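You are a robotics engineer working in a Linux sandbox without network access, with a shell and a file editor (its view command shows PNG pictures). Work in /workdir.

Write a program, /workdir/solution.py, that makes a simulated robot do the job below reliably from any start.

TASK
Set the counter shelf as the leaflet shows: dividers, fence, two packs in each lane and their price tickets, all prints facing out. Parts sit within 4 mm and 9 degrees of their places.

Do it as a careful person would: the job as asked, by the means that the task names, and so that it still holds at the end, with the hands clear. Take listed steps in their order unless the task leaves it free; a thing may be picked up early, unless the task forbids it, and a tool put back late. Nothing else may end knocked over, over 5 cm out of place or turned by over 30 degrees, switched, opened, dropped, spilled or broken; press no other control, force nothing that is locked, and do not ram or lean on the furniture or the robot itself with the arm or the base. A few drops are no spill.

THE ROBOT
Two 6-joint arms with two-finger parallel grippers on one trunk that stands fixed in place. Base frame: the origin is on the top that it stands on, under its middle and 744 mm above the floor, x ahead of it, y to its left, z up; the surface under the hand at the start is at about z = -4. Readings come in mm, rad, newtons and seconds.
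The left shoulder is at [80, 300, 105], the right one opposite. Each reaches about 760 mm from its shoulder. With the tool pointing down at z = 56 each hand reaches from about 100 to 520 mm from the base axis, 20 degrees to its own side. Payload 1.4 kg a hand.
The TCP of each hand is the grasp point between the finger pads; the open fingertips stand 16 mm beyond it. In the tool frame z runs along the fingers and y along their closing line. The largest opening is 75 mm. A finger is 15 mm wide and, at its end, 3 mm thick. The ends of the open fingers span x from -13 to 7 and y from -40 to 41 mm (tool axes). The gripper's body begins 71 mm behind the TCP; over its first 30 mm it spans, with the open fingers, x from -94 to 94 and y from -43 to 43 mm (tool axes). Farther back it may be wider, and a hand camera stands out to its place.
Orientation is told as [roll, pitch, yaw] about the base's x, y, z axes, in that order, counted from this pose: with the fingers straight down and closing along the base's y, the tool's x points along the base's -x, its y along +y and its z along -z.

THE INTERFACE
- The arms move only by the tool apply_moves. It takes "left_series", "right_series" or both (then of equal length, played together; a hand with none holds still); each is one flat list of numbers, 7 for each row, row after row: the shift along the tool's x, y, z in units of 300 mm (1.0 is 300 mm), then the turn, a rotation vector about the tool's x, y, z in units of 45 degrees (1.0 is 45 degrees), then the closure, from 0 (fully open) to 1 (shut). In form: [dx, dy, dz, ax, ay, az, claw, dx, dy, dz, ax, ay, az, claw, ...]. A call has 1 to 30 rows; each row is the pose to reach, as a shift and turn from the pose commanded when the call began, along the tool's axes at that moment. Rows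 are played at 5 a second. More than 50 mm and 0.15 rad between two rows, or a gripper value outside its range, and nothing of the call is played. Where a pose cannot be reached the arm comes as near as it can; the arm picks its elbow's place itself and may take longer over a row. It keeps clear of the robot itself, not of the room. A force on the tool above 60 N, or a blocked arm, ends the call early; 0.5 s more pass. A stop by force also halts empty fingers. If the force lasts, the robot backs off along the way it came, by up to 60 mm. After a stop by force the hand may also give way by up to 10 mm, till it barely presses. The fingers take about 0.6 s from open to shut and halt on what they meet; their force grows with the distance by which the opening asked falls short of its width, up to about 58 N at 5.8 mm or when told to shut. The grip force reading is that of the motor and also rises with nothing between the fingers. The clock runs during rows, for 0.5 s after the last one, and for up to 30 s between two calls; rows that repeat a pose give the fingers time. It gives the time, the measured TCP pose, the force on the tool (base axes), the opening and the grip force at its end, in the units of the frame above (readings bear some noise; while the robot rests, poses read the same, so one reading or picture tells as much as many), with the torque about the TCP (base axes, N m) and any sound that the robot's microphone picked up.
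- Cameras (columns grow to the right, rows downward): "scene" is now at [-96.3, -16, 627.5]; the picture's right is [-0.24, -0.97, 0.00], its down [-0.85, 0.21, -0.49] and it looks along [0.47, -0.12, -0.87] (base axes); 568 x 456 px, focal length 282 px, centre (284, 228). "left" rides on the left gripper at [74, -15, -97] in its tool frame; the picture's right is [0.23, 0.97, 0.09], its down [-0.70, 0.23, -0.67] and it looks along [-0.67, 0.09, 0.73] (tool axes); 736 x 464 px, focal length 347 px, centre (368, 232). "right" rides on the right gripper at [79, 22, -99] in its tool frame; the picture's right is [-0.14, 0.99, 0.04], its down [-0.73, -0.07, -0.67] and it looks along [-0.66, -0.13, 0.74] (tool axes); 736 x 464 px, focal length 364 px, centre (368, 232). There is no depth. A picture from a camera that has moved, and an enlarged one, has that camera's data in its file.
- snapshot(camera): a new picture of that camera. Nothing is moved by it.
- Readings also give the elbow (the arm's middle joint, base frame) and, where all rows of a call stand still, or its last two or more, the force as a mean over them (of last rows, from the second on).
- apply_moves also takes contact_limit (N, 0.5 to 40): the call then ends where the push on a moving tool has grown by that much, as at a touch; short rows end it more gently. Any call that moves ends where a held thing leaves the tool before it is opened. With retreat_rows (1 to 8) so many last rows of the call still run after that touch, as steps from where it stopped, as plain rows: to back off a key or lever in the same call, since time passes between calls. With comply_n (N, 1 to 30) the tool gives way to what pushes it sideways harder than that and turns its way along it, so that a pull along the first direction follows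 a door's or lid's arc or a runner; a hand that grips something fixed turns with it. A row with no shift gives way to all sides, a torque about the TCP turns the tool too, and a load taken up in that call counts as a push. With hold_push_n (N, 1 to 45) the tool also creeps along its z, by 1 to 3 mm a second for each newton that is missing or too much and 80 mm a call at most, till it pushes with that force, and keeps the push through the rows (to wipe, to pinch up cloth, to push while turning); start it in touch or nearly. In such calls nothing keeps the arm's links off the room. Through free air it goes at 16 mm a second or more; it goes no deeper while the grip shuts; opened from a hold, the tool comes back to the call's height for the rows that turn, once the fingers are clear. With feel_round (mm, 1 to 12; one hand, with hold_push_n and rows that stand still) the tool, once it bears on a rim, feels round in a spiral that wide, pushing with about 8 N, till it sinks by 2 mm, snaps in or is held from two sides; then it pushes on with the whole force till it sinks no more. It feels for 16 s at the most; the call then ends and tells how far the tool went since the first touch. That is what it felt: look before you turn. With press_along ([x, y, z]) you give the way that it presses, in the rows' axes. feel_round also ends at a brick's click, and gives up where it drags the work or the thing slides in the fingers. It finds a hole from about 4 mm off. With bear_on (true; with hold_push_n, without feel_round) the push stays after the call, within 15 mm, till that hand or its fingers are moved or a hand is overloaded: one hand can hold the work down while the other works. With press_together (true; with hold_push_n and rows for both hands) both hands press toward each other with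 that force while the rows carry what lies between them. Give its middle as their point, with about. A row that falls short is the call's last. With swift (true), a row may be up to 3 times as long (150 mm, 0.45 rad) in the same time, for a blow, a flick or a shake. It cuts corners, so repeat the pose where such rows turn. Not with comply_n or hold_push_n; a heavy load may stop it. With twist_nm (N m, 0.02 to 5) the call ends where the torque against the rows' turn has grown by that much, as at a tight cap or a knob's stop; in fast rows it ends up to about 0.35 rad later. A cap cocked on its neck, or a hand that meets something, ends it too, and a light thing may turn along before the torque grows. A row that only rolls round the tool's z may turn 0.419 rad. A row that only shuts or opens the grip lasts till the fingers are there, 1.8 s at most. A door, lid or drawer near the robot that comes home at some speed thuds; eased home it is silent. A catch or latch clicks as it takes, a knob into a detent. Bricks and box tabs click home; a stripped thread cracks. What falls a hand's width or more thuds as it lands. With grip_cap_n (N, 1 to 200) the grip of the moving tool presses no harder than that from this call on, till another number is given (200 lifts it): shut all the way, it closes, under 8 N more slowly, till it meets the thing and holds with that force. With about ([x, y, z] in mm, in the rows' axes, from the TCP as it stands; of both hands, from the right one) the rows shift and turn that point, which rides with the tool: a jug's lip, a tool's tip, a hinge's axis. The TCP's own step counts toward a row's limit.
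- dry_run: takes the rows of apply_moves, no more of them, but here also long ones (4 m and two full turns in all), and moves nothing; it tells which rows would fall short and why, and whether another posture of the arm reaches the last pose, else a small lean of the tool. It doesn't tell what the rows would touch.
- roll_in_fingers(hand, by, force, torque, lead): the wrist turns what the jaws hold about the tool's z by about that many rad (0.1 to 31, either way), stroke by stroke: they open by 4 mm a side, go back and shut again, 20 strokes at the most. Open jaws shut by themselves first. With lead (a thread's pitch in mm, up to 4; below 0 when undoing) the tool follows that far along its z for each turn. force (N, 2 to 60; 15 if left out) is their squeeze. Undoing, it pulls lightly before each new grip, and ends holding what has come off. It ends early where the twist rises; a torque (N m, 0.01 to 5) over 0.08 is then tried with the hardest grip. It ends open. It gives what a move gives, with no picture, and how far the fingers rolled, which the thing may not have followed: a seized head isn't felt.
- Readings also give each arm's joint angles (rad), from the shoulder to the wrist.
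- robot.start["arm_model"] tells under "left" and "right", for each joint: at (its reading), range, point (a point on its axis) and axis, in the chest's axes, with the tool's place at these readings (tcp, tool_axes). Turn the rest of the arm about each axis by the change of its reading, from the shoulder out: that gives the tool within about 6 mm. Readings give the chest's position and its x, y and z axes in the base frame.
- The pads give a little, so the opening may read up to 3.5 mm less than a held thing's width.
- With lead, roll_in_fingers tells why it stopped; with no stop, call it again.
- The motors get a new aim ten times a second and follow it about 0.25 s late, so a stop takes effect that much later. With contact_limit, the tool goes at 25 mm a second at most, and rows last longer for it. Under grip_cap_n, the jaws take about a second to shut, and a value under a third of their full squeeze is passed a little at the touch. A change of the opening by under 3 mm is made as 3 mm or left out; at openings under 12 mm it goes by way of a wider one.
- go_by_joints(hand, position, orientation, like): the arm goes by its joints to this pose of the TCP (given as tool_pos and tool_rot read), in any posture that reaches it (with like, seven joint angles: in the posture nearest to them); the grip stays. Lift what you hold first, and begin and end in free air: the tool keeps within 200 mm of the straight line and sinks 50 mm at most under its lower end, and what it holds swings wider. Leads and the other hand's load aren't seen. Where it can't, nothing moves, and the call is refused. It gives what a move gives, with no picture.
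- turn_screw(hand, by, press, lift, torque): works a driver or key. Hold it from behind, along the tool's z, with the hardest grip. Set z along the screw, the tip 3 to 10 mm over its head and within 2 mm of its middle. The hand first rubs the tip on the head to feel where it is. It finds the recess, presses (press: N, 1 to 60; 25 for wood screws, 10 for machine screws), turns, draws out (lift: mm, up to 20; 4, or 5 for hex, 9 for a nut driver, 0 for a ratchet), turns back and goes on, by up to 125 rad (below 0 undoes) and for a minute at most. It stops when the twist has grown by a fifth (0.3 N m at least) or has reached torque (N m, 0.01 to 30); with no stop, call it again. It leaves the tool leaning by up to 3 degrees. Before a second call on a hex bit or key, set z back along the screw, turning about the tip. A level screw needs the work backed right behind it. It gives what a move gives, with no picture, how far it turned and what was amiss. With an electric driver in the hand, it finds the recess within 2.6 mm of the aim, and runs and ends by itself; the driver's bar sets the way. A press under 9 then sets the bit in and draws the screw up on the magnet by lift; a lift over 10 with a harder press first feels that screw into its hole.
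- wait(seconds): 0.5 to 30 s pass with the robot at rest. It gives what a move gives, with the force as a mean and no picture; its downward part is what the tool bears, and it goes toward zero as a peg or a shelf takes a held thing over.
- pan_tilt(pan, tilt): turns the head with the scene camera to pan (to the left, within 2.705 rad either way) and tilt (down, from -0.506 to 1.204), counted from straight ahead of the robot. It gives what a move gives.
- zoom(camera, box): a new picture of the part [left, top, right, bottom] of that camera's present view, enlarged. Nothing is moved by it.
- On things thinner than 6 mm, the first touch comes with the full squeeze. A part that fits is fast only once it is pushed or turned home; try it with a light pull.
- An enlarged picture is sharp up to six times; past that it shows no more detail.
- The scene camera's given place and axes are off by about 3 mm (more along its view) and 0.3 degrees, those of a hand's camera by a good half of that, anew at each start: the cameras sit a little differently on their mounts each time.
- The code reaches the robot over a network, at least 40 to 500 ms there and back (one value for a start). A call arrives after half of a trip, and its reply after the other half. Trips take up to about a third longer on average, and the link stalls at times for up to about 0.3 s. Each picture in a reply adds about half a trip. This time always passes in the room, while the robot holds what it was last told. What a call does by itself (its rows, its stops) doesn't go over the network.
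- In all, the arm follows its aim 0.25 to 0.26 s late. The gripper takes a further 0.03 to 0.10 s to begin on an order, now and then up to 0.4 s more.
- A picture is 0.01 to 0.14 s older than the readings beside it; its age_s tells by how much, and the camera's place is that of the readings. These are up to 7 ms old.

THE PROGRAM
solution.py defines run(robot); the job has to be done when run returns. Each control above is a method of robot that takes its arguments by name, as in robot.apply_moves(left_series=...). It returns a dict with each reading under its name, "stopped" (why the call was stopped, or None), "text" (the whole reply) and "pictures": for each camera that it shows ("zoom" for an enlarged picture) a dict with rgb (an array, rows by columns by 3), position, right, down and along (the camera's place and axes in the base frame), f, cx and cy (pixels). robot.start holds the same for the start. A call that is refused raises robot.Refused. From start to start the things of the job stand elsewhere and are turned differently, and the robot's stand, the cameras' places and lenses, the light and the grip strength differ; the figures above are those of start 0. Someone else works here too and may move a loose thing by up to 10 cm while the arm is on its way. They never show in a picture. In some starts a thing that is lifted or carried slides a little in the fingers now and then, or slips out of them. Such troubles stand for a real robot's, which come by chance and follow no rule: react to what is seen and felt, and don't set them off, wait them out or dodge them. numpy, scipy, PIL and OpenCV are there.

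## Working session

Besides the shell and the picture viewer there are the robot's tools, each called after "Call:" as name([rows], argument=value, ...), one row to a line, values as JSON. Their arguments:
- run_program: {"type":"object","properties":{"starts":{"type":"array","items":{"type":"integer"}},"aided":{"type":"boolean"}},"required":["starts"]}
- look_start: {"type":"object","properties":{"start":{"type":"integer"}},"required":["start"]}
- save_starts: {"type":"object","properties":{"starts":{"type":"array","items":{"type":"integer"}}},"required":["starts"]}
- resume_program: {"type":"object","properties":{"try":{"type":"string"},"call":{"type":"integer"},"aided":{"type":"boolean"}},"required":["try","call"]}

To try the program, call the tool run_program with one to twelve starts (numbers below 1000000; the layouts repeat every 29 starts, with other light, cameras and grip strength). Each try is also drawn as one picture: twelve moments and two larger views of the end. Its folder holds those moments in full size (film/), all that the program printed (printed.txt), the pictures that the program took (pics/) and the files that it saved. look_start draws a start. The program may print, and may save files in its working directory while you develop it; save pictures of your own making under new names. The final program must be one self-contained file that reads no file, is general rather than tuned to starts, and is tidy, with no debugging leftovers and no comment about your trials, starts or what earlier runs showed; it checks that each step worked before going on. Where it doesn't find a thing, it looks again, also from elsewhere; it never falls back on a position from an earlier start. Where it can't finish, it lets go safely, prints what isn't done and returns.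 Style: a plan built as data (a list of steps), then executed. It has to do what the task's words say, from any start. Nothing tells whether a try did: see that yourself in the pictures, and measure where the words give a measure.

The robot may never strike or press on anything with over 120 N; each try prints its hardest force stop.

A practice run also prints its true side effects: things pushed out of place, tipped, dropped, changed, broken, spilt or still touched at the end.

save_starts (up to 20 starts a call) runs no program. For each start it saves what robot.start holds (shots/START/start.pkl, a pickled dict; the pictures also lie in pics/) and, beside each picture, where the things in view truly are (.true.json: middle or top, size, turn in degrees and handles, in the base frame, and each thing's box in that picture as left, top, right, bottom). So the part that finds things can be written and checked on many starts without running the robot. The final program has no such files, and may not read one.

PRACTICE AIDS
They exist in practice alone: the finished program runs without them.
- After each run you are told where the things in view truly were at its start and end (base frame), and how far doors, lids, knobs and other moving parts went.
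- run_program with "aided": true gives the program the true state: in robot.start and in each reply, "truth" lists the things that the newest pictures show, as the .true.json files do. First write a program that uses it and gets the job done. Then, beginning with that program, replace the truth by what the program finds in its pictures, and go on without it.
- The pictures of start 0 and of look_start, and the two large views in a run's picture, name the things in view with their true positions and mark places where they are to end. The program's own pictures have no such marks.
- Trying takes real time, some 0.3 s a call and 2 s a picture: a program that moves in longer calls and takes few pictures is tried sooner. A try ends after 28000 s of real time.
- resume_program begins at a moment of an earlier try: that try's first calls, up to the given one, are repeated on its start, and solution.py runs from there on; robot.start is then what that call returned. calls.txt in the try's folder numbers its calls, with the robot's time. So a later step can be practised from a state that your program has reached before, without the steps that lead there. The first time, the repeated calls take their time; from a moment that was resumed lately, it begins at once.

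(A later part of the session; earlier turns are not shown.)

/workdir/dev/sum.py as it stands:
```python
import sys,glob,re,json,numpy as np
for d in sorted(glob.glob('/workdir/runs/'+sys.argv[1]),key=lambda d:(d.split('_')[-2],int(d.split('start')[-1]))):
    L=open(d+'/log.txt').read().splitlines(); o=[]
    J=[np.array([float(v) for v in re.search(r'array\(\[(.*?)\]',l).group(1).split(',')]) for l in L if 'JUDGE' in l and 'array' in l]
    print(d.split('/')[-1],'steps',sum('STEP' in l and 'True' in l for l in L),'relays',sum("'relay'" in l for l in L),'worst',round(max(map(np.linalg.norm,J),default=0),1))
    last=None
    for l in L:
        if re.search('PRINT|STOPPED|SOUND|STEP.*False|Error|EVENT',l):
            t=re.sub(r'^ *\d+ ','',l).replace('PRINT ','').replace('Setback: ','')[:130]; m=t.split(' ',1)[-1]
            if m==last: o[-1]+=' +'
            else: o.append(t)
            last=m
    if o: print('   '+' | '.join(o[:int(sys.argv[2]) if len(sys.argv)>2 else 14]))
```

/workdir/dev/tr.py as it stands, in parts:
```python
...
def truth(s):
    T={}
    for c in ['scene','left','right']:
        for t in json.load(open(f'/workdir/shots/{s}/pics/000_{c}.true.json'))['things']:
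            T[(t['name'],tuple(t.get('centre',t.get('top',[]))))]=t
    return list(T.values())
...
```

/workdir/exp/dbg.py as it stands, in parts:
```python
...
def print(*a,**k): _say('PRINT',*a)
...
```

Call:
run_program(starts=[62,33,57,86,73,74,75,76,77,79,80,82], aided=true)

```text
start 62: the program ran to its end; ended at 1803 s after 1842 calls; force stops 0; side effects: none; picture: runs/044_start62/film.png
truly, at the start (base frame, mm): counter shelf middle [329.0, 58.0, 68.0], turned 88.0 degrees; shelf divider middle [244.0, 391.0, 30.0], turned -87.0 degrees; shelf divider middle [243.0, 346.0, 30.0], turned -93.0 degrees; shelf divider middle [233.0, 309.0, 30.0], turned -85.0 degrees; front fence middle [197.0, 83.0, 24.0], turned -93.0 degrees; tape pack middle [420.0, 305.0, 41.0], turned 124.0 degrees; tape pack middle [155.0, 464.0, 41.0], turned 147.0 degrees; red price ticket middle [248.0, -215.0, 24.0], turned -90.0 degrees; crayon box middle [433.0, -117.0, 50.0], turned 124.0 degrees; crayon box middle [348.0, -212.0, 50.0], turned -14.0 degrees; yellow price ticket middle [242.0, -137.0, 24.0], turned -93.0 degrees; chalk box middle [337.0, 316.0, 45.0], turned -97.0 degrees; chalk box middle [459.0, 168.0, 45.0], turned 29.0 degrees; blue price ticket middle [186.0, -220.0, 24.0], turned 87.0 degrees; glue stick pack middle [136.0, -59.0, 48.0], turned 86.0 degrees; glue stick pack middle [220.0, -66.0, 48.0], turned -8.0 degrees
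truly, at the end (base frame, mm): counter shelf middle [329.0, 58.0, 68.0], turned 88.0 degrees; shelf divider middle [303.0, -14.0, 41.0], turned -92.0 degrees; shelf divider middle [305.0, 59.0, 41.0], turned -92.0 degrees; shelf divider middle [309.0, 132.0, 41.0], turned -92.0 degrees; front fence middle [360.0, 57.0, 35.0], turned -92.0 degrees; tape pack middle [323.0, -52.0, 58.0], turned 87.0 degrees; tape pack middle [277.0, -49.0, 58.0], turned 88.0 degrees; red price ticket middle [388.0, -53.0, 35.0], turned 88.0 degrees; crayon box middle [280.0, 25.0, 67.0], turned 88.0 degrees; crayon box middle [326.0, 23.0, 67.0], turned 89.0 degrees; yellow price ticket middle [392.0, 19.0, 35.0], turned 88.0 degrees; chalk box middle [329.0, 96.0, 63.0], turned 88.0 degrees; chalk box middle [285.0, 97.0, 63.0], turned 87.0 degrees; blue price ticket middle [395.0, 93.0, 35.0], turned 88.0 degrees; glue stick pack middle [287.0, 170.0, 65.0], turned 88.0 degrees; glue stick pack middle [333.0, 168.0, 65.0], turned 88.0 degrees
cpu 183 calls 1838
judge 15 ['orange ticket None']

start 33: the program ran to its end; ended at 1717 s after 1421 calls; force stops 0; side effects: none; picture: runs/044_start33/film.png
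truly, at the start (base frame, mm): counter shelf middle [329.0, 58.0, 68.0], turned 88.0 degrees; shelf divider middle [244.0, 391.0, 30.0], turned -87.0 degrees; shelf divider middle [243.0, 346.0, 30.0], turned -93.0 degrees; shelf divider middle [233.0, 309.0, 30.0], turned -85.0 degrees; front fence middle [196.0, 83.0, 24.0], turned -93.0 degrees; tape pack middle [420.0, 305.0, 41.0], turned 124.0 degrees; tape pack middle [155.0, 464.0, 41.0], turned 147.0 degrees; red price ticket middle [248.0, -215.0, 24.0], turned -90.0 degrees; crayon box middle [433.0, -117.0, 50.0], turned 124.0 degrees; crayon box middle [348.0, -212.0, 50.0], turned -14.0 degrees; yellow price ticket middle [242.0, -137.0, 24.0], turned -93.0 degrees; chalk box middle [337.0, 316.0, 45.0], turned -97.0 degrees; chalk box middle [459.0, 168.0, 45.0], turned 29.0 degrees; blue price ticket middle [186.0, -220.0, 24.0], turned 87.0 degrees; glue stick pack middle [136.0, -59.0, 48.0], turned 86.0 degrees; glue stick pack middle [219.0, -66.0, 48.0], turned -8.0 degrees
truly, at the end (base frame, mm): counter shelf middle [329.0, 58.0, 68.0], turned 88.0 degrees; shelf divider middle [303.0, -14.0, 41.0], turned -93.0 degrees; shelf divider middle [305.0, 59.0, 41.0], turned -93.0 degrees; shelf divider middle [310.0, 132.0, 41.0], turned -92.0 degrees; front fence middle [360.0, 57.0, 35.0], turned -92.0 degrees; tape pack middle [278.0, -50.0, 58.0], turned 88.0 degrees; tape pack middle [324.0, -51.0, 58.0], turned 88.0 degrees; red price ticket middle [388.0, -54.0, 35.0], turned 88.0 degrees; crayon box middle [283.0, 24.0, 67.0], turned 88.0 degrees; crayon box middle [327.0, 22.0, 67.0], turned 88.0 degrees; yellow price ticket middle [391.0, 19.0, 35.0], turned 88.0 degrees; chalk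 box middle [330.0, 96.0, 63.0], turned 88.0 degrees; chalk box middle [283.0, 97.0, 63.0], turned 87.0 degrees; blue price ticket middle [395.0, 93.0, 35.0], turned 88.0 degrees; glue stick pack middle [286.0, 169.0, 65.0], turned 88.0 degrees; glue stick pack middle [333.0, 168.0, 65.0], turned 88.0 degrees
cpu 143 calls 1417
judge 15 ['orange ticket None']

start 57: the program ran to its end; ended at 1671 s after 2092 calls; force stops 0; side effects: none; picture: runs/044_start57/film.png
truly, at the start (base frame, mm): counter shelf middle [396.0, -120.0, 56.0], turned -177.0 degrees; shelf divider middle [241.0, 239.0, 22.0], turned -76.0 degrees; shelf divider middle [227.0, 207.0, 22.0], turned -82.0 degrees; shelf divider middle [214.0, 178.0, 22.0], turned -88.0 degrees; front fence middle [228.0, -51.0, 16.0], turned -82.0 degrees; tape pack middle [387.0, 107.0, 31.0], turned 65.0 degrees; tape pack middle [383.0, 292.0, 31.0], turned 108.0 degrees; red price ticket middle [293.0, -338.0, 16.0], turned 112.0 degrees; crayon box middle [294.0, 16.0, 39.0], turned 65.0 degrees; crayon box middle [617.0, -303.0, 39.0], turned 107.0 degrees; yellow price ticket middle [332.0, -337.0, 16.0], turned -83.0 degrees; chalk box middle [154.0, -70.0, 35.0], turned -26.0 degrees; chalk box middle [362.0, 197.0, 35.0], turned -26.0 degrees; blue price ticket middle [322.0, -267.0, 16.0], turned -82.0 degrees; glue stick pack middle [495.0, -256.0, 37.0], turned 36.0 degrees; glue stick pack middle [167.0, -238.0, 37.0], turned -71.0 degrees
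truly, at the end (base frame, mm): counter shelf middle [396.0, -121.0, 56.0], turned -177.0 degrees; shelf divider middle [330.0, -146.0, 31.0], turned -177.0 degrees; shelf divider middle [464.0, -140.0, 31.0], turned -177.0 degrees; shelf divider middle [397.0, -144.0, 31.0], turned -177.0 degrees; front fence middle [394.0, -93.0, 25.0], turned -177.0 degrees; tape pack middle [497.0, -116.0, 47.0], turned -177.0 degrees; tape pack middle [500.0, -159.0, 47.0], turned -177.0 degrees; red price ticket middle [493.0, -58.0, 25.0], turned -177.0 degrees; crayon box middle [431.0, -163.0, 55.0], turned -177.0 degrees; crayon box middle [432.0, -119.0, 55.0], turned -178.0 degrees; yellow price ticket middle [427.0, -61.0, 25.0], turned -177.0 degrees; chalk box middle [362.0, -123.0, 51.0], turned -178.0 degrees; chalk box middle [365.0, -165.0, 51.0], turned -176.0 degrees; blue price ticket middle [360.0, -65.0, 25.0], turned -177.0 degrees; glue stick pack middle [298.0, -169.0, 53.0], turned -177.0 degrees; glue stick pack middle [295.0, -127.0, 53.0], turned -177.0 degrees
cpu 157 calls 2088
judge 15 ['orange ticket None']

start 86: the program ran to its end; ended at 1951 s after 2055 calls; force stops 0; side effects: none; picture: runs/044_start86/film.png
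truly, at the start (base frame, mm): counter shelf middle [396.0, -120.0, 56.0], turned -177.0 degrees; shelf divider middle [241.0, 239.0, 22.0], turned -76.0 degrees; shelf divider middle [227.0, 207.0, 22.0], turned -82.0 degrees; shelf divider middle [214.0, 178.0, 22.0], turned -88.0 degrees; front fence middle [228.0, -51.0, 16.0], turned -82.0 degrees; tape pack middle [387.0, 107.0, 31.0], turned 65.0 degrees; tape pack middle [383.0, 292.0, 31.0], turned 108.0 degrees; red price ticket middle [293.0, -338.0, 16.0], turned 112.0 degrees; crayon box middle [294.0, 16.0, 39.0], turned 65.0 degrees; crayon box middle [617.0, -303.0, 39.0], turned 107.0 degrees; yellow price ticket middle [332.0, -337.0, 16.0], turned -83.0 degrees; chalk box middle [154.0, -70.0, 35.0], turned -26.0 degrees; chalk box middle [362.0, 197.0, 35.0], turned -26.0 degrees; blue price ticket middle [322.0, -267.0, 16.0], turned -82.0 degrees; glue stick pack middle [495.0, -256.0, 37.0], turned 36.0 degrees; glue stick pack middle [167.0, -238.0, 37.0], turned -71.0 degrees
truly, at the end (base frame, mm): counter shelf middle [396.0, -121.0, 56.0], turned -177.0 degrees; shelf divider middle [330.0, -147.0, 31.0], turned -177.0 degrees; shelf divider middle [397.0, -144.0, 31.0], turned -177.0 degrees; shelf divider middle [464.0, -138.0, 31.0], turned -177.0 degrees; front fence middle [395.0, -93.0, 25.0], turned -177.0 degrees; tape pack middle [497.0, -117.0, 47.0], turned -177.0 degrees; tape pack middle [499.0, -159.0, 47.0], turned -177.0 degrees; red price ticket middle [493.0, -57.0, 25.0], turned -177.0 degrees; crayon box middle [433.0, -162.0, 55.0], turned -176.0 degrees; crayon box middle [431.0, -120.0, 55.0], turned -178.0 degrees; yellow price ticket middle [426.0, -61.0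, 25.0], turned -177.0 degrees; chalk box middle [362.0, -124.0, 51.0], turned -177.0 degrees; chalk box middle [365.0, -166.0, 51.0], turned -176.0 degrees; blue price ticket middle [359.0, -65.0, 25.0], turned -177.0 degrees; glue stick pack middle [298.0, -170.0, 53.0], turned -177.0 degrees; glue stick pack middle [294.0, -128.0, 53.0], turned -177.0 degrees
cpu 161 calls 2051
judge 15 ['orange ticket None']

start 73: the program ran to its end; ended at 1616 s after 1867 calls; force stops 0; side effects: none; picture: runs/044_start73/film.png
truly, at the start (base frame, mm): counter shelf middle [385.0, -19.0, 59.0], turned -97.0 degrees; shelf divider middle [298.0, 268.0, 24.0], turned -98.0 degrees; shelf divider middle [286.0, 240.0, 24.0], turned -94.0 degrees; shelf divider middle [287.0, 209.0, 24.0], turned -98.0 degrees; front fence middle [220.0, -19.0, 18.0], turned -98.0 degrees; tape pack middle [123.0, -75.0, 34.0], turned -16.0 degrees; tape pack middle [549.0, -383.0, 34.0], turned 22.0 degrees; red price ticket middle [208.0, -238.0, 18.0], turned -109.0 degrees; crayon box middle [163.0, 5.0, 42.0], turned 10.0 degrees; crayon box middle [486.0, 191.0, 42.0], turned 143.0 degrees; yellow price ticket middle [239.0, -313.0, 18.0], turned -97.0 degrees; chalk box middle [165.0, 330.0, 38.0], turned -76.0 degrees; chalk box middle [501.0, 287.0, 38.0], turned 89.0 degrees; blue price ticket middle [203.0, -318.0, 18.0], turned 79.0 degrees; glue stick pack middle [365.0, 299.0, 40.0], turned -136.0 degrees; glue stick pack middle [416.0, -321.0, 40.0], turned 166.0 degrees
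truly, at the end (base frame, mm): counter shelf middle [385.0, -19.0, 59.0], turned -97.0 degrees; shelf divider middle [398.0, -90.0, 34.0], turned -97.0 degrees; shelf divider middle [406.0, -22.0, 34.0], turned -97.0 degrees; shelf divider middle [416.0, 45.0, 34.0], turned -97.0 degrees; front fence middle [356.0, -16.0, 28.0], turned -97.0 degrees; tape pack middle [441.0, 77.0, 50.0], turned -98.0 degrees; tape pack middle [398.0, 82.0, 50.0], turned -97.0 degrees; red price ticket middle [339.0, 90.0, 28.0], turned -98.0 degrees; crayon box middle [432.0, 10.0, 58.0], turned -97.0 degrees; crayon box middle [389.0, 14.0, 58.0], turned -97.0 degrees; yellow price ticket middle [330.0, 23.0, 28.0], turned -97.0 degrees; chalk box middle [380.0, -53.0, 54.0], turned -97.0 degrees; chalk box middle [424.0, -59.0, 54.0], turned -97.0 degrees; blue price ticket middle [321.0, -46.0, 28.0], turned -98.0 degrees; glue stick pack middle [372.0, -121.0, 56.0], turned -97.0 degrees; glue stick pack middle [415.0, -127.0, 56.0], turned -97.0 degrees
cpu 165 calls 1863
judge 15 ['orange ticket None']

start 74: the program ran to its end; ended at 1571 s after 1075 calls; force stops 0; side effects: none; picture: runs/044_start74/film.png
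truly, at the start (base frame, mm): counter shelf middle [373.0, 41.0, 59.0], turned -71.0 degrees; shelf divider middle [330.0, 353.0, 27.0], turned -102.0 degrees; shelf divider middle [334.0, 324.0, 27.0], turned -111.0 degrees; shelf divider middle [300.0, 299.0, 27.0], turned -111.0 degrees; front fence middle [234.0, 75.0, 21.0], turned -102.0 degrees; tape pack middle [183.0, 117.0, 36.0], turned -103.0 degrees; tape pack middle [248.0, -285.0, 36.0], turned -173.0 degrees; red price ticket middle [194.0, -144.0, 21.0], turned -102.0 degrees; crayon box middle [353.0, -272.0, 44.0], turned 49.0 degrees; crayon box middle [237.0, 396.0, 44.0], turned 72.0 degrees; yellow price ticket middle [197.0, -228.0, 21.0], turned -87.0 degrees; chalk box middle [447.0, 289.0, 40.0], turned 168.0 degrees; chalk box middle [296.0, -165.0, 40.0], turned 60.0 degrees; blue price ticket middle [225.0, -142.0, 21.0], turned -85.0 degrees; glue stick pack middle [423.0, 408.0, 42.0], turned 95.0 degrees; glue stick pack middle [419.0, -383.0, 42.0], turned -60.0 degrees
truly, at the end (base frame, mm): counter shelf middle [373.0, 41.0, 59.0], turned -71.0 degrees; shelf divider middle [392.0, 48.0, 36.0], turned -71.0 degrees; shelf divider middle [411.0, -12.0, 36.0], turned -71.0 degrees; shelf divider middle [371.0, 107.0, 36.0], turned -71.0 degrees; front fence middle [348.0, 33.0, 31.0], turned -71.0 degrees; tape pack middle [383.0, 145.0, 51.0], turned -71.0 degrees; tape pack middle [343.0, 132.0, 51.0], turned -71.0 degrees; red price ticket middle [290.0, 113.0, 31.0], turned -71.0 degrees; crayon box middle [402.0, 83.0, 58.0], turned -71.0 degrees; crayon box middle [363.0, 71.0, 58.0], turned -71.0 degrees; yellow price ticket middle [311.0, 53.0, 31.0], turned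 -72.0 degrees; chalk box middle [420.0, 25.0, 55.0], turned -71.0 degrees; chalk box middle [385.0, 12.0, 55.0], turned -70.0 degrees; blue price ticket middle [331.0, -6.0, 31.0], turned -71.0 degrees; glue stick pack middle [403.0, -48.0, 57.0], turned -71.0 degrees; glue stick pack middle [440.0, -35.0, 57.0], turned -71.0 degrees
cpu 149 calls 1071
judge 15 ['orange ticket None']

start 75: the program ran to its end; ended at 1971 s after 1244 calls; force stops 0; side effects: none; picture: runs/044_start75/film.png
truly, at the start (base frame, mm): counter shelf middle [368.0, -316.0, 62.0], turned -86.0 degrees; shelf divider middle [264.0, -36.0, 28.0], turned -81.0 degrees; shelf divider middle [269.0, -71.0, 28.0], turned -84.0 degrees; shelf divider middle [258.0, -107.0, 28.0], turned -85.0 degrees; front fence middle [244.0, -342.0, 22.0], turned -87.0 degrees; tape pack middle [361.0, -126.0, 37.0], turned 53.0 degrees; tape pack middle [497.0, 56.0, 37.0], turned 121.0 degrees; red price ticket middle [308.0, -574.0, 22.0], turned -89.0 degrees; crayon box middle [146.0, -393.0, 45.0], turned -147.0 degrees; crayon box middle [460.0, -111.0, 45.0], turned -156.0 degrees; yellow price ticket middle [280.0, -641.0, 22.0], turned 89.0 degrees; chalk box middle [418.0, -562.0, 41.0], turned -23.0 degrees; chalk box middle [98.0, -651.0, 41.0], turned -130.0 degrees; blue price ticket middle [311.0, -638.0, 22.0], turned -87.0 degrees; glue stick pack middle [397.0, -631.0, 43.0], turned 139.0 degrees; glue stick pack middle [160.0, -531.0, 43.0], turned 78.0 degrees
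truly, at the end (base frame, mm): counter shelf middle [368.0, -317.0, 62.0], turned -86.0 degrees; shelf divider middle [386.0, -249.0, 37.0], turned -86.0 degrees; shelf divider middle [271.0, -88.0, 21.0], turned -117.0 degrees; shelf divider middle [391.0, -315.0, 37.0], turned -86.0 degrees; front fence middle [341.0, -319.0, 32.0], turned 94.0 degrees; tape pack middle [404.0, -215.0, 53.0], turned -86.0 degrees; tape pack middle [363.0, -217.0, 53.0], turned -86.0 degrees; red price ticket middle [306.0, -221.0, 32.0], turned -86.0 degrees; crayon box middle [367.0, -284.0, 61.0], turned -86.0 degrees; crayon box middle [408.0, -281.0, 61.0], turned -86.0 degrees; yellow price ticket middle [309.0, -287.0, 32.0], turned -87.0 degrees; chalk box middle [371.0, -350.0, 57.0], turned -87.0 degrees; chalk box middle [413.0, -346.0, 57.0], turned -86.0 degrees; blue price ticket middle [313.0, -353.0, 32.0], turned -86.0 degrees; glue stick pack middle [418.0, -413.0, 59.0], turned -86.0 degrees; glue stick pack middle [376.0, -415.0, 59.0], turned -87.0 degrees
cpu 263 calls 1240
judge 14 ['divider ([-66.3, 2.3, -0.0], 0.0, 0)', 'orange ticket None']

start 76: the program ran to its end; ended at 1865 s after 1390 calls; force stops 0; side effects: none; picture: runs/044_start76/film.png
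truly, at the start (base frame, mm): counter shelf middle [321.0, 141.0, 61.0], turned -90.0 degrees; shelf divider middle [255.0, 440.0, 26.0], turned -91.0 degrees; shelf divider middle [272.0, 401.0, 26.0], turned -90.0 degrees; shelf divider middle [252.0, 374.0, 26.0], turned -97.0 degrees; front fence middle [218.0, 146.0, 20.0], turned -91.0 degrees; tape pack middle [110.0, 70.0, 36.0], turned -53.0 degrees; tape pack middle [486.0, 446.0, 36.0], turned 87.0 degrees; red price ticket middle [232.0, -82.0, 20.0], turned -90.0 degrees; crayon box middle [321.0, -278.0, 44.0], turned -161.0 degrees; yellow price ticket middle [221.0, -155.0, 20.0], turned -91.0 degrees; chalk box middle [126.0, -161.0, 40.0], turned -52.0 degrees; chalk box middle [423.0, -95.0, 40.0], turned 81.0 degrees; blue price ticket middle [251.0, -150.0, 20.0], turned 102.0 degrees; glue stick pack middle [460.0, 275.0, 42.0], turned -105.0 degrees; glue stick pack middle [462.0, 86.0, 42.0], turned -28.0 degrees; orange price ticket middle [269.0, -91.0, 20.0], turned 89.0 degrees
truly, at the end (base frame, mm): counter shelf middle [321.0, 141.0, 61.0], turned -90.0 degrees; shelf divider middle [344.0, 209.0, 36.0], turned -90.0 degrees; shelf divider middle [344.0, 141.0, 36.0], turned -90.0 degrees; shelf divider middle [343.0, 72.0, 36.0], turned -90.0 degrees; front fence middle [293.0, 142.0, 30.0], turned -90.0 degrees; tape pack middle [365.0, 244.0, 52.0], turned -90.0 degrees; tape pack middle [322.0, 243.0, 52.0], turned -91.0 degrees; red price ticket middle [262.0, 243.0, 30.0], turned -90.0 degrees; crayon box middle [322.0, 174.0, 60.0], turned -90.0 degrees; crayon box middle [365.0, 174.0, 60.0], turned -90.0 degrees; yellow price ticket middle [262.0, 175.0, 30.0],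 turned -90.0 degrees; chalk box middle [323.0, 107.0, 56.0], turned -91.0 degrees; chalk box middle [365.0, 107.0, 56.0], turned -90.0 degrees; blue price ticket middle [262.0, 107.0, 30.0], turned -90.0 degrees; glue stick pack middle [366.0, 37.0, 58.0], turned -90.0 degrees; glue stick pack middle [323.0, 39.0, 58.0], turned -89.0 degrees
cpu 156 calls 1386
judge 15 ['orange ticket None']

start 77: the program ran to its end; ended at 1465 s after 1500 calls; force stops 0; side effects: none; picture: runs/044_start77/film.png
truly, at the start (base frame, mm): counter shelf middle [342.0, -230.0, 65.0], turned -78.0 degrees; shelf divider middle [223.0, 85.0, 27.0], turned -78.0 degrees; shelf divider middle [229.0, 29.0, 27.0], turned -84.0 degrees; shelf divider middle [238.0, -1.0, 27.0], turned -88.0 degrees; front fence middle [228.0, -228.0, 21.0], turned -84.0 degrees; tape pack middle [172.0, -470.0, 38.0], turned -24.0 degrees; tape pack middle [165.0, 125.0, 38.0], turned -89.0 degrees; red price ticket middle [268.0, -442.0, 21.0], turned -75.0 degrees; crayon box middle [398.0, -431.0, 47.0], turned 155.0 degrees; crayon box middle [240.0, -600.0, 47.0], turned -97.0 degrees; yellow price ticket middle [312.0, -519.0, 21.0], turned -85.0 degrees; chalk box middle [424.0, 63.0, 42.0], turned -145.0 degrees; chalk box middle [365.0, 20.0, 42.0], turned -61.0 degrees; blue price ticket middle [304.0, -438.0, 21.0], turned -84.0 degrees; glue stick pack middle [437.0, -160.0, 44.0], turned -46.0 degrees; glue stick pack middle [142.0, -553.0, 44.0], turned 47.0 degrees
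truly, at the end (base frame, mm): counter shelf middle [342.0, -231.0, 65.0], turned -78.0 degrees; shelf divider middle [381.0, -297.0, 38.0], turned -78.0 degrees; shelf divider middle [365.0, -226.0, 38.0], turned -78.0 degrees; shelf divider middle [349.0, -154.0, 38.0], turned -78.0 degrees; front fence middle [312.0, -237.0, 31.0], turned 102.0 degrees; tape pack middle [320.0, -124.0, 55.0], turned -78.0 degrees; tape pack middle [363.0, -113.0, 55.0], turned -78.0 degrees; red price ticket middle [256.0, -137.0, 31.0], turned -78.0 degrees; crayon box middle [335.0, -194.0, 64.0], turned -78.0 degrees; crayon box middle [379.0, -184.0, 64.0], turned -77.0 degrees; yellow price ticket middle [272.0, -208.0, 31.0], turned -78.0 degrees; chalk box middle [350.0, -266.0, 59.0], turned -77.0 degrees; chalk box middle [395.0, -256.0, 59.0], turned -78.0 degrees; blue price ticket middle [288.0, -280.0, 31.0], turned -78.0 degrees; glue stick pack middle [367.0, -339.0, 62.0], turned -78.0 degrees; glue stick pack middle [411.0, -328.0, 62.0], turned -78.0 degrees
cpu 154 calls 1496
judge 15 ['orange ticket None']

start 79: the program ran to its end; ended at 1502 s after 1535 calls; force stops 0; side effects: none; picture: runs/044_start79/film.png
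truly, at the start (base frame, mm): counter shelf middle [314.0, -95.0, 53.0], turned -89.0 degrees; shelf divider middle [238.0, 148.0, 19.0], turned -87.0 degrees; shelf divider middle [228.0, 119.0, 19.0], turned -83.0 degrees; shelf divider middle [228.0, 79.0, 19.0], turned -76.0 degrees; front fence middle [221.0, -148.0, 13.0], turned -87.0 degrees; tape pack middle [455.0, -24.0, 28.0], turned -83.0 degrees; tape pack middle [136.0, 230.0, 28.0], turned 78.0 degrees; crayon box middle [550.0, -494.0, 36.0], turned -62.0 degrees; crayon box middle [487.0, -161.0, 36.0], turned 58.0 degrees; chalk box middle [274.0, 221.0, 32.0], turned -58.0 degrees; chalk box middle [490.0, -258.0, 32.0], turned -23.0 degrees; blue price ticket middle [241.0, -368.0, 13.0], turned -87.0 degrees; glue stick pack middle [264.0, -549.0, 34.0], turned 146.0 degrees; glue stick pack middle [342.0, 159.0, 34.0], turned 123.0 degrees; orange price ticket middle [269.0, -367.0, 13.0], turned -105.0 degrees; tester sign middle [441.0, 346.0, 50.0], turned -84.0 degrees
truly, at the end (base frame, mm): counter shelf middle [314.0, -95.0, 53.0], turned -89.0 degrees; shelf divider middle [337.0, -160.0, 28.0], turned -89.0 degrees; shelf divider middle [336.0, -94.0, 28.0], turned -89.0 degrees; shelf divider middle [335.0, -28.0, 28.0], turned -89.0 degrees; front fence middle [286.0, -95.0, 23.0], turned -89.0 degrees; tape pack middle [354.0, 6.0, 44.0], turned -89.0 degrees; tape pack middle [313.0, 4.0, 44.0], turned -89.0 degrees; red price ticket middle [255.0, 4.0, 23.0], turned -89.0 degrees; crayon box middle [356.0, -60.0, 52.0], turned -90.0 degrees; crayon box middle [314.0, -61.0, 52.0], turned -89.0 degrees; yellow price ticket middle [256.0, -63.0, 23.0], turned -89.0 degrees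; chalk box middle [316.0, -128.0, 48.0], turned -89.0 degrees; chalk box middle [357.0, -127.0, 48.0], turned -89.0 degrees; blue price ticket middle [257.0, -129.0, 23.0], turned -89.0 degrees; glue stick pack middle [358.0, -193.0, 50.0], turned -89.0 degrees; glue stick pack middle [316.0, -194.0, 50.0], turned -90.0 degrees
cpu 161 calls 1531
judge 15 ['orange ticket None']

start 80: the program ran to its end; ended at 1899 s after 1559 calls; force stops 0; side effects: none; picture: runs/044_start80/film.png
truly, at the start (base frame, mm): counter shelf middle [293.0, 113.0, 56.0], turned -95.0 degrees; shelf divider middle [265.0, 386.0, 22.0], turned -99.0 degrees; shelf divider middle [257.0, 351.0, 22.0], turned -96.0 degrees; shelf divider middle [244.0, 312.0, 22.0], turned -90.0 degrees; front fence middle [192.0, 78.0, 17.0], turned -94.0 degrees; tape pack middle [496.0, 366.0, 32.0], turned 70.0 degrees; tape pack middle [233.0, 490.0, 32.0], turned 162.0 degrees; red price ticket middle [229.0, -136.0, 17.0], turned 86.0 degrees; crayon box middle [407.0, 275.0, 39.0], turned -147.0 degrees; crayon box middle [508.0, -256.0, 39.0], turned 96.0 degrees; yellow price ticket middle [197.0, -208.0, 17.0], turned 92.0 degrees; chalk box middle [386.0, -275.0, 36.0], turned -25.0 degrees; chalk box middle [70.0, -144.0, 36.0], turned 159.0 degrees; blue price ticket middle [175.0, -141.0, 17.0], turned 86.0 degrees; glue stick pack middle [408.0, 155.0, 38.0], turned -23.0 degrees; glue stick pack middle [414.0, 60.0, 38.0], turned 112.0 degrees
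truly, at the end (base frame, mm): counter shelf middle [293.0, 113.0, 56.0], turned -95.0 degrees; shelf divider middle [318.0, 176.0, 32.0], turned -95.0 degrees; shelf divider middle [315.0, 112.0, 32.0], turned -95.0 degrees; shelf divider middle [309.0, 47.0, 32.0], turned -95.0 degrees; front fence middle [266.0, 115.0, 26.0], turned -95.0 degrees; tape pack middle [301.0, 210.0, 47.0], turned -94.0 degrees; tape pack middle [342.0, 208.0, 47.0], turned -94.0 degrees; red price ticket middle [245.0, 214.0, 26.0], turned -94.0 degrees; crayon box middle [337.0, 142.0, 55.0], turned -95.0 degrees; crayon box middle [295.0, 147.0, 55.0], turned -94.0 degrees; yellow price ticket middle [240.0, 150.0, 26.0], turned -94.0 degrees; chalk box middle [291.0, 81.0, 51.0], turned -95.0 degrees; chalk box middle [331.0, 77.0, 51.0], turned -95.0 degrees; blue price ticket middle [234.0, 85.0, 26.0], turned -95.0 degrees; glue stick pack middle [286.0, 17.0, 53.0], turned -96.0 degrees; glue stick pack middle [327.0, 14.0, 53.0], turned -94.0 degrees
cpu 167 calls 1555
judge 16 []

start 82: the program ran to its end; ended at 1623 s after 939 calls; force stops 0; side effects: none; picture: runs/044_start82/film.png
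truly, at the start (base frame, mm): counter shelf middle [326.0, -68.0, 64.0], turned -96.0 degrees; shelf divider middle [298.0, 243.0, 27.0], turned -98.0 degrees; shelf divider middle [288.0, 214.0, 27.0], turned -87.0 degrees; shelf divider middle [285.0, 177.0, 27.0], turned -103.0 degrees; front fence middle [222.0, -47.0, 21.0], turned -98.0 degrees; tape pack middle [143.0, -435.0, 38.0], turned -50.0 degrees; tape pack middle [459.0, 225.0, 38.0], turned -107.0 degrees; red price ticket middle [222.0, -353.0, 21.0], turned -104.0 degrees; crayon box middle [494.0, -454.0, 46.0], turned 101.0 degrees; crayon box middle [541.0, 240.0, 46.0], turned -95.0 degrees; yellow price ticket middle [246.0, -270.0, 21.0], turned -98.0 degrees; chalk box middle [463.0, 51.0, 42.0], turned 117.0 degrees; chalk box middle [399.0, -286.0, 42.0], turned -79.0 degrees; blue price ticket middle [194.0, -350.0, 21.0], turned -102.0 degrees; glue stick pack middle [471.0, -159.0, 44.0], turned -70.0 degrees; glue stick pack middle [382.0, 268.0, 44.0], turned -109.0 degrees
truly, at the end (base frame, mm): counter shelf middle [326.0, -68.0, 64.0], turned -96.0 degrees; shelf divider middle [341.0, -142.0, 38.0], turned -96.0 degrees; shelf divider middle [348.0, -70.0, 38.0], turned -97.0 degrees; shelf divider middle [356.0, 1.0, 38.0], turned -96.0 degrees; front fence middle [297.0, -64.0, 31.0], turned -96.0 degrees; tape pack middle [339.0, 40.0, 55.0], turned -97.0 degrees; tape pack middle [385.0, 35.0, 55.0], turned -97.0 degrees; red price ticket middle [276.0, 46.0, 31.0], turned -97.0 degrees; crayon box middle [331.0, -33.0, 63.0], turned -97.0 degrees; crayon box middle [377.0, -37.0, 63.0], turned -96.0 degrees; yellow price ticket middle [269.0, -25.0, 31.0], turned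 -97.0 degrees; chalk box middle [323.0, -103.0, 59.0], turned -97.0 degrees; chalk box middle [368.0, -108.0, 59.0], turned -96.0 degrees; blue price ticket middle [260.0, -97.0, 31.0], turned -96.0 degrees; glue stick pack middle [314.0, -175.0, 61.0], turned -97.0 degrees; glue stick pack middle [359.0, -182.0, 61.0], turned -97.0 degrees
cpu 140 calls 935
judge 15 ['orange ticket None']
```

```bash
cd /workdir && python dev/sum.py '044_*' 24
```

```text
044_start33 steps 16 relays 4 worst 2.7
   c1417 The shelf is set as the leaflet shows.
044_start57 steps 16 relays 4 worst 2.7
   c2088 The shelf is set as the leaflet shows.
044_start62 steps 16 relays 5 worst 2.5
   c1088 STOPPED stopped in row 25 (right hand): the held thing left the tool; the commanded pose is now the measured one | c1088 SOUND heard: thud | c1088 the right arm: stopped in row 25 (right hand): the held thing left the tool; the commanded pose is now the measured one. | c1088 The yellow pack has slipped out of the fingers. | c1838 The shelf is set as the leaflet shows.
044_start73 steps 16 relays 4 worst 2.1
   c1299 STOPPED stopped in row 16 (left hand): the held thing left the tool; the commanded pose is now the measured one | c1299 the left arm: stopped in row 16 (left hand): the held thing left the tool; the commanded pose is now the measured one. | c1299 The red pack has slipped out of the fingers. | c1863 The shelf is set as the leaflet shows.
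044_start74 steps 16 relays 3 worst 3.0
   c1071 The shelf is set as the leaflet shows.
044_start75 steps 15 relays 4 worst 66.3
   c251 the divider is not where it was. | c393 no way is found to bring the divider to its place. + + + + | c401 STEP divider None False | c409 no way is found to bring the divider to its place. + + + + | c417 STEP divider None False | c424 no way is found to bring the divider to its place. + + + + | c432 STEP divider None False | c439 no way is found to bring the divider to its place. + + + + | c447 STEP divider None False | c486 no way is found to bring the divider to its place. + + + + | c494 STEP divider None False | c1240 Not done: divider (dividers).
044_start76 steps 16 relays 6 worst 2.2
   c1386 The shelf is set as the leaflet shows.
044_start77 steps 16 relays 2 worst 2.3
   c1496 The shelf is set as the leaflet shows.
044_start79 steps 16 relays 5 worst 1.9
   c1531 The shelf is set as the leaflet shows.
044_start80 steps 16 relays 8 worst 2.2
   c1555 The shelf is set as the leaflet shows.
044_start82 steps 16 relays 2 worst 2.3
   c935 The shelf is set as the leaflet shows.
044_start86 steps 16 relays 5 worst 2.0
   c2051 The shelf is set as the leaflet shows.
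```

```bash
cd /workdir && cat dev/lg.sh; dev/lg.sh 044_start75 60 330 | cut -c1-190 | head -120
```

```text
#!/bin/bash
# lg.sh run c0 c1 [pattern]
awk -v a=$2 -v b=$3 '{n=substr($2,2)+0} n>=a&&n<=b' /workdir/runs/$1/log.txt | grep -E "${4:-.}" | sed -E 's/ +/ /g; s/\[ /[/g' | cut -c1-170
 56 c108 MOVE divider ('right', 'shelf', 0.6, [258.0, -37.0], [379.0, -250.0], 'z', [0.57, 0.0, -0.82], 'y', [0.0, 1.0, 0.0])
 89 c111 locate r True #2 s0.76/1653 [6. -9.2 11.8 -2.5 -2.3 1.1]
 96 c114 locate r True #3 s0.75/1545 [-2.2 8.6 2.1 0.9 0.7 0. ]
 105 c117 locate r True #4 s0.77/1372 [-0.4 -4.7 2. -0.4 -0. -0. ]
 112 c120 locate r True #5 s0.67/1299 [-1. 4. -1. -0.1 -0.1 -0. ]
 119 c123 locate r True #6 s0.67/772 [1.3 -0.4 0.1 -0.1 0. -0.1]
 119 c177 MOVE divider ('right', 'shelf', 0.6, [258.0, -37.0], [379.0, -250.0], 'z', [0.57, 0.0, -0.82], 'y', [0.0, 1.0, 0.0])
 148 c180 locate r True s0.71/885 [0.3 -1. 3.3 -0. 0.1 0. ]
 153 c181 open 14.0 14.0 0.1
 153 c182 locate r True s0.73/1192 [-0.5 -0.9 0.4 -0.1 0.2 0. ]
 153 c182 refit divider True #8 s0.13/100 [-7.3 -1.7 -0.8 0. 0. -1.7] front 0.0 False ERR [1.2 -3.4 0. ] t0
 157 c183 glide 3 off [1.7 -1.2 0.2] trim [0. 0. 0.]
 157 c184 locate r True s0.73/1093 [0.1 -1.9 0. -0.2 0.3 -0.3]
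 157 c184 refit divider True #9 s0.33/113 [-0.1 -1.1 -0. -0. -0. -0.1] front 0.0 False ERR [2.2 -3.4 0. ] t0
 162 c185 glide 7 off [-1.3 0.3 -0.6] trim [-0.9 0.5 -0. ]
 162 c186 locate r True s0.69/897 [-0.8 -0.3 0.5 0. 0.1 -0. ]
 162 c186 refit divider True #10 s0.74/93 [-0.1 1. 0. 0. 0. -0. ] front 0.0 False ERR [1.2 -3.5 0. ] t0
 164 c187 open 0 3.1 32.8
 168 c188 glide 6 off [-0.1 0.8 0. ] trim [-0.4 0.4 0. ]
 173 c193 locate r True s0.79/447 [0. -1. -1.6 0.1 -0.1 -0.3]
 173 c195 locate r True s0.79/445 [0.3 -0.1 -0.7 -0. -0.1 -0.3]
 173 c195 shelf r True #11 s0.87/236 [-0. -0.3 -0.4 -0. 0. -0. ]
 173 c195 part [True, True] [1.7 -0.2 3.9 -0.1 0. -0.1]
 173 c195 hold divider [0.5 -0.2 3.8 -0.1 0. -0.1] foot [-21.8 0.8 39.8 -0.4 0.6 -0.3] ERR [-0.8 -1.4 0.4] t1 F [-0.7, 2.3, -0.9]
 180 c196 glide 6 off [0.1 1. 0.3] trim [-0.3 0.2 -0. ]
 180 c198 locate r True s0.80/359 [0.5 0.2 0.2 -0. -0.3 -0.3]
 180 c198 shelf r None #12 s0.88/150 [0. -0.1 0.3 -0. -0. -0. ]
 180 c198 part [True, True] [1.6 -0.3 4.1 -0.1 -0.2 -0.1]
 180 c198 hold divider [0.4 -0.3 4. -0.1 -0.2 -0.1] foot [0.4 1. 33.7 0.2 -0.3 0. ] ERR [-0.3 -0.6 0.3] t1 F [0.3, 0.2, 0.3]
 185 c199 glide 1 off [-0.6 0.8 -0.2] trim [-0.4 -0.1 -0. ]
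 185 c201 locate r True s0.80/362 [-0.3 0.8 -0.7 -0.1 -0.3 -0.1]
 185 c201 shelf r None #13 s0.90/150 [-0.3 0.5 -0.4 -0.1 0.1 0. ]
 185 c201 part [True, True] [1.5 -0.3 4.1 -0.1 -0.3 -0.1]
 185 c201 hold divider [0.4 -0.3 4. -0.1 -0.3 -0.1] foot [0.1 0.4 34.1 -0. -0.3 -0. ] ERR [-0.7 -0.9 0.7] t1 F [0.6, 0.0, 0.1]
 190 c202 glide 4 off [-0.6 0.7 0.3] trim [-0.2 -0.4 -0. ]
 194 c203 glide 4 off [-0.3 0.5 -0.4] trim [-0.2 -0.4 -0. ]
 197 c204 glide 4 off [0.1 0.7 0.5] trim [-0.2 -0.4 -0. ]
 201 c205 glide 4 off [0.7 0.4 1.8] trim [-0.2 -0.4 -0. ]
 201 c207 locate r True s0.82/387 [-0.4 0.4 -0.2 -0. 0.1 -0.2]
 201 c207 shelf r True #14 s0.89/238 [-0.2 0.2 -0.1 -0. 0. -0. ]
 201 c207 part [True, True] [1.6 -0.2 4.1 -0. -0.5 -0.1]
 201 c207 hold divider [0.4 -0.2 4. -0. -0.5 -0.1] foot [1.5 0. 0.9 -0.1 -0.5 0.1] ERR [-0.1 0.4 0.6] t1 F [-0.7, -0.5, 0.5]
 204 c208 open 17.4 17.1 0.1
 210 c209 glide 14 off [-0.5 0.7 -0.3] trim [-0.2 -0.4 0. ]
 210 c211 locate r True s0.79/430 [0.7 0.1 0.1 -0. -0.3 -0.1]
 210 c211 shelf r True #15 s0.83/218 [0.3 0.1 0.1 -0.1 -0. -0. ]
 210 c211 refit divider True #16 s0.78/173 [0. -0.1 -0. -0. -0. -0.2] front 0.0 [-65.9 21.8 37.6 0. -0. 90. ] ERR [-0. 0.3 0.6] t0
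 210 c211 STEP divider None True
 210 c245 MOVE divider ('right', 'shelf', 0.6, [263.0, -72.0], [383.0, -316.0], 'z', [0.57, 0.0, -0.82], 'y', [0.0, 1.0, 0.0])
 230 c248 locate r True s0.74/1289 [-0.3 -0.2 0.5 -0.1 0.2 0.1]
 232 c249 open 13.9 14.0 0.2
 232 c250 locate r True s0.74/1287 [0.3 0.2 0.8 0.1 0.1 -0. ]
 232 c250 refit divider False #18 s0.83/70 [-8. -35.7 0. 0. 0. -1.6] front 0.0 False ERR [-0.8 0.9 -0.1] t0
 232 c251 refit divider False #19 s0.62/77 [-10.6 -35.8 0.3 0. -0. -0.6] front 0.0 False ERR [-0.8 0.9 -0.1] t0
 232 c251 PRINT Setback: the divider is not where it was.
 249 c259 locate l True #20 s0.76/1950 [1.8 4.6 12.5 -2. -0.4 2.1]
 256 c262 locate l True #21 s0.78/3008 [0. -0.8 3.3 -0.5 0.7 0.3]
 261 c265 locate l True #22 s0.75/2836 [2.9 2.8 -4.5 0.5 0.6 -0.1]
 268 c268 locate l True #23 s0.84/1920 [-1.3 -1. 3.2 -0.6 -0.1 0.4]
 275 c271 locate l True #24 s0.77/2780 [4.3 0.8 0.4 0.1 0.4 -0.2]
 279 c273 locate l True s0.80/2486 [1.8 -0.6 -1. -0.2 0.3 -0.1]
 279 c273 anyhow divider 2 0.49 [423. -222. 68.] ERR [-25.8 44.5 34.6] t0
 300 c276 locate r True s0.74/713 [-0.4 2.5 -1.5 -0.2 0.3 0.3]
 300 c276 anyhow divider 3 0.59 [423. -219. 67.] ERR [-29.1 44.4 34.2] t0
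 300 c276 refit divider True #25 s0.84/427 [0.6 -0.1 -0.2 -0. -0. 0.1] front 0.0 False ERR [-1.2 1.6 -0.2] t0
 300 c276 refit yellow pack True #26 s0.73/359 [0.1 0.2 -0.2 -0. 0. 0. ] front 0.4 False ERR [0.6 0.5 0. ] t0
 300 c276 refit red pack True #27 s0.84/603 [-0. 0.1 0.2 -0.1 0.1 -0.4] front 1.3 False ERR [0.1 1.6 0.6] t0
 300 c276 HUNT divider (array([423., -219., 67.]), [-0.0, 0.0, 1.0]) top 0.0 front 0.0 ERR [-29.1 44.4 34.2] t0
 300 c294 MOVE divider ('right', 'shelf', 0.7, [253.0, -108.0], [383.0, -316.0], 'z', [0.57, 0.0, -0.82], 'y', [0.0, 1.0, 0.0])
 330 c297 locate r True s0.75/1150 [-0.3 -0.6 1.4 0.1 -0.1 -0.1]
 332 c298 open 13.8 14.0 0.1
 332 c299 locate r True s0.75/1151 [-0.1 -0.2 0.4 -0. 0. -0. ]
 332 c299 refit divider True #29 s0.84/100 [-0.1 -0.1 0.2 0. -0. 0. ] front 0.0 False ERR [-1. 1.5 -0. ] t0
 336 c300 glide 3 off [-0.6 -1.3 -1.1] trim [-0.2 -0.4 0. ]
 336 c301 locate r True s0.72/1088 [-0.2 -0.5 -0. -0.1 0.1 0.1]
 336 c301 refit divider True #30 s0.72/109 [-0.1 -0.4 -0.1 -0. 0. -0. ] front 0.0 False ERR [-0.7 1.4 -0.1] t0
 341 c302 glide 7 off [0.3 0.4 0.5] trim [-0. 0.2 0.1]
 341 c303 locate r True s0.73/974 [0.4 -0.5 1. 0.1 0.1 -0.3]
 341 c303 refit divider True #31 s0.73/101 [-0.1 -0.2 0. 0. -0. -0.1] front 0.0 False ERR [-0.5 1.2 -0.1] t0
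 344 c304 open 0 3.1 32.4
 348 c305 glide 6 off [0.1 0. -0. ] trim [-0.1 0.1 0. ]
 353 c310 locate r True s0.83/423 [0. -0.2 -0.8 0.1 0.1 -0.1]
 353 c312 locate r True s0.83/423 [0.1 -0.1 -0.3 0. 0.1 -0. ]
 353 c312 shelf r True #32 s0.87/342 [0. -0. -0.2 -0. 0. 0. ]
 353 c312 part [True, True] [-0.2 -0. 0.1 0.1 -0.1 -0. ]
 353 c312 hold divider [0.2 -0. 0. 0.1 -0.1 -0. ] foot [-23.1 1.3 48.7 -0.3 -0.8 -0.2] ERR [-0.3 -0.7 0.3] t1 F [-0.7, 1.9, 2.7]
 360 c313 glide 7 off [-0.4 0.1 -0.3] trim [-0.1 0. 0. ]
 360 c315 locate r True s0.84/293 [0. 0.4 0.1 -0.1 -0.1 -0. ]
 360 c315 shelf r True #33 s0.87/250 [-0. 0.2 0. -0.1 0.1 0. ]
 360 c315 part [True, True] [-0.2 -0. 0.2 0.1 -0.1 -0. ]
 360 c315 hold divider [0.1 -0. 0.1 0.1 -0.1 -0. ] foot [-0.2 -0.3 33.4 -0.1 0. -0. ] ERR [0.1 -0.5 0. ] t0 F [1.0, 0.1, 0.8]
 366 c316 glide 4 off [-0.5 0.2 0. ] trim [-0. 0. 0.]
 369 c317 glide 4 off [-0.6 0.2 -0.5] trim [-0. 0. 0.]
 373 c318 glide 4 off [-0.6 0.2 -0.8] trim [-0. 0. 0.]
 376 c319 glide 4 off [0.7 0.3 0.9] trim [-0. 0. 0.]
 376 c321 locate r True s0.88/383 [-0.7 0.2 0.3 0. -0. -0.1]
 376 c321 shelf r True #34 s0.88/372 [-0.4 0.1 0.1 0. -0. -0. ]
 376 c321 part [True, True] [-0.2 -0. 0.2 0.1 -0.1 -0. ]
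 376 c321 hold divider [0.1 -0. 0.1 0.1 -0.1 -0. ] foot [1.5 -0.1 -0.3 -0.1 -0.2 0.2] ERR [-0.6 -0.8 -0.7] t0 F [-1.3, -0.5, 1.6]
 380 c322 open 17.4 17.1 0.0
 385 c323 glide 14 off [1.1 -0.4 0.7] trim [-0. 0. 0.]
 385 c325 locate r True s0.82/388 [0.6 -0.4 -0.2 -0. 0. -0.1]
 385 c325 shelf r True #35 s0.85/336 [0.4 -0.2 -0.1 -0. 0.2 -0. ]
 385 c325 refit divider True #36 s0.72/189 [0. -0.1 -0. 0. -0. -0.2] front 0.0 [0.1 22.2 37.6 0. 0. 90. ] ERR [-0.5 -0.8 0.6] t0
 385 c325 STEP divider None True
 385 c327 MOVE divider ('right', 'relay', 2.2, [454.0, -113.0], [144.0, 16.0], 'z', [-0.17, 0.0, -0.98], 'y', [0.0, -1.0, 0.0])
 395 c330 locate r True s0.65/440 [0.4 0.4 -0.4 0.2 0. 0.4]
```

```bash
cd /workdir && python - <<'E'
import json
last=None
for l in open('runs/044_start75/truth.txt'):
    n,j=l.split(' ',1); t=json.loads(j); t=t['things'] if isinstance(t,dict) else t
    d=[(x.get('centre'),x.get('yaw'),x.get('tilt')) for x in t if x['name']=='shelf divider' and x.get('centre') and x['centre'][0]<300 and x['centre'][2]<40]
    if d!=last and int(n)<420: print(n,d)
    last=d
E
```

```text
1 [([264.0, -36.0, 28.0], -81.0, 0), ([269.0, -71.0, 28.0], -84.0, 0), ([258.0, -107.0, 28.0], -85.0, 0)]
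187 [([264.0, -36.0, 28.0], -82.0, 0), ([269.0, -71.0, 28.0], -84.0, 0), ([258.0, -107.0, 28.0], -85.0, 0)]
188 [([269.0, -71.0, 28.0], -84.0, 0), ([258.0, -107.0, 28.0], -85.0, 0)]
304 [([269.0, -71.0, 28.0], -84.0, 0), ([258.0, -106.0, 28.0], -85.0, 0)]
305 [([269.0, -71.0, 28.0], -84.0, 0)]
```

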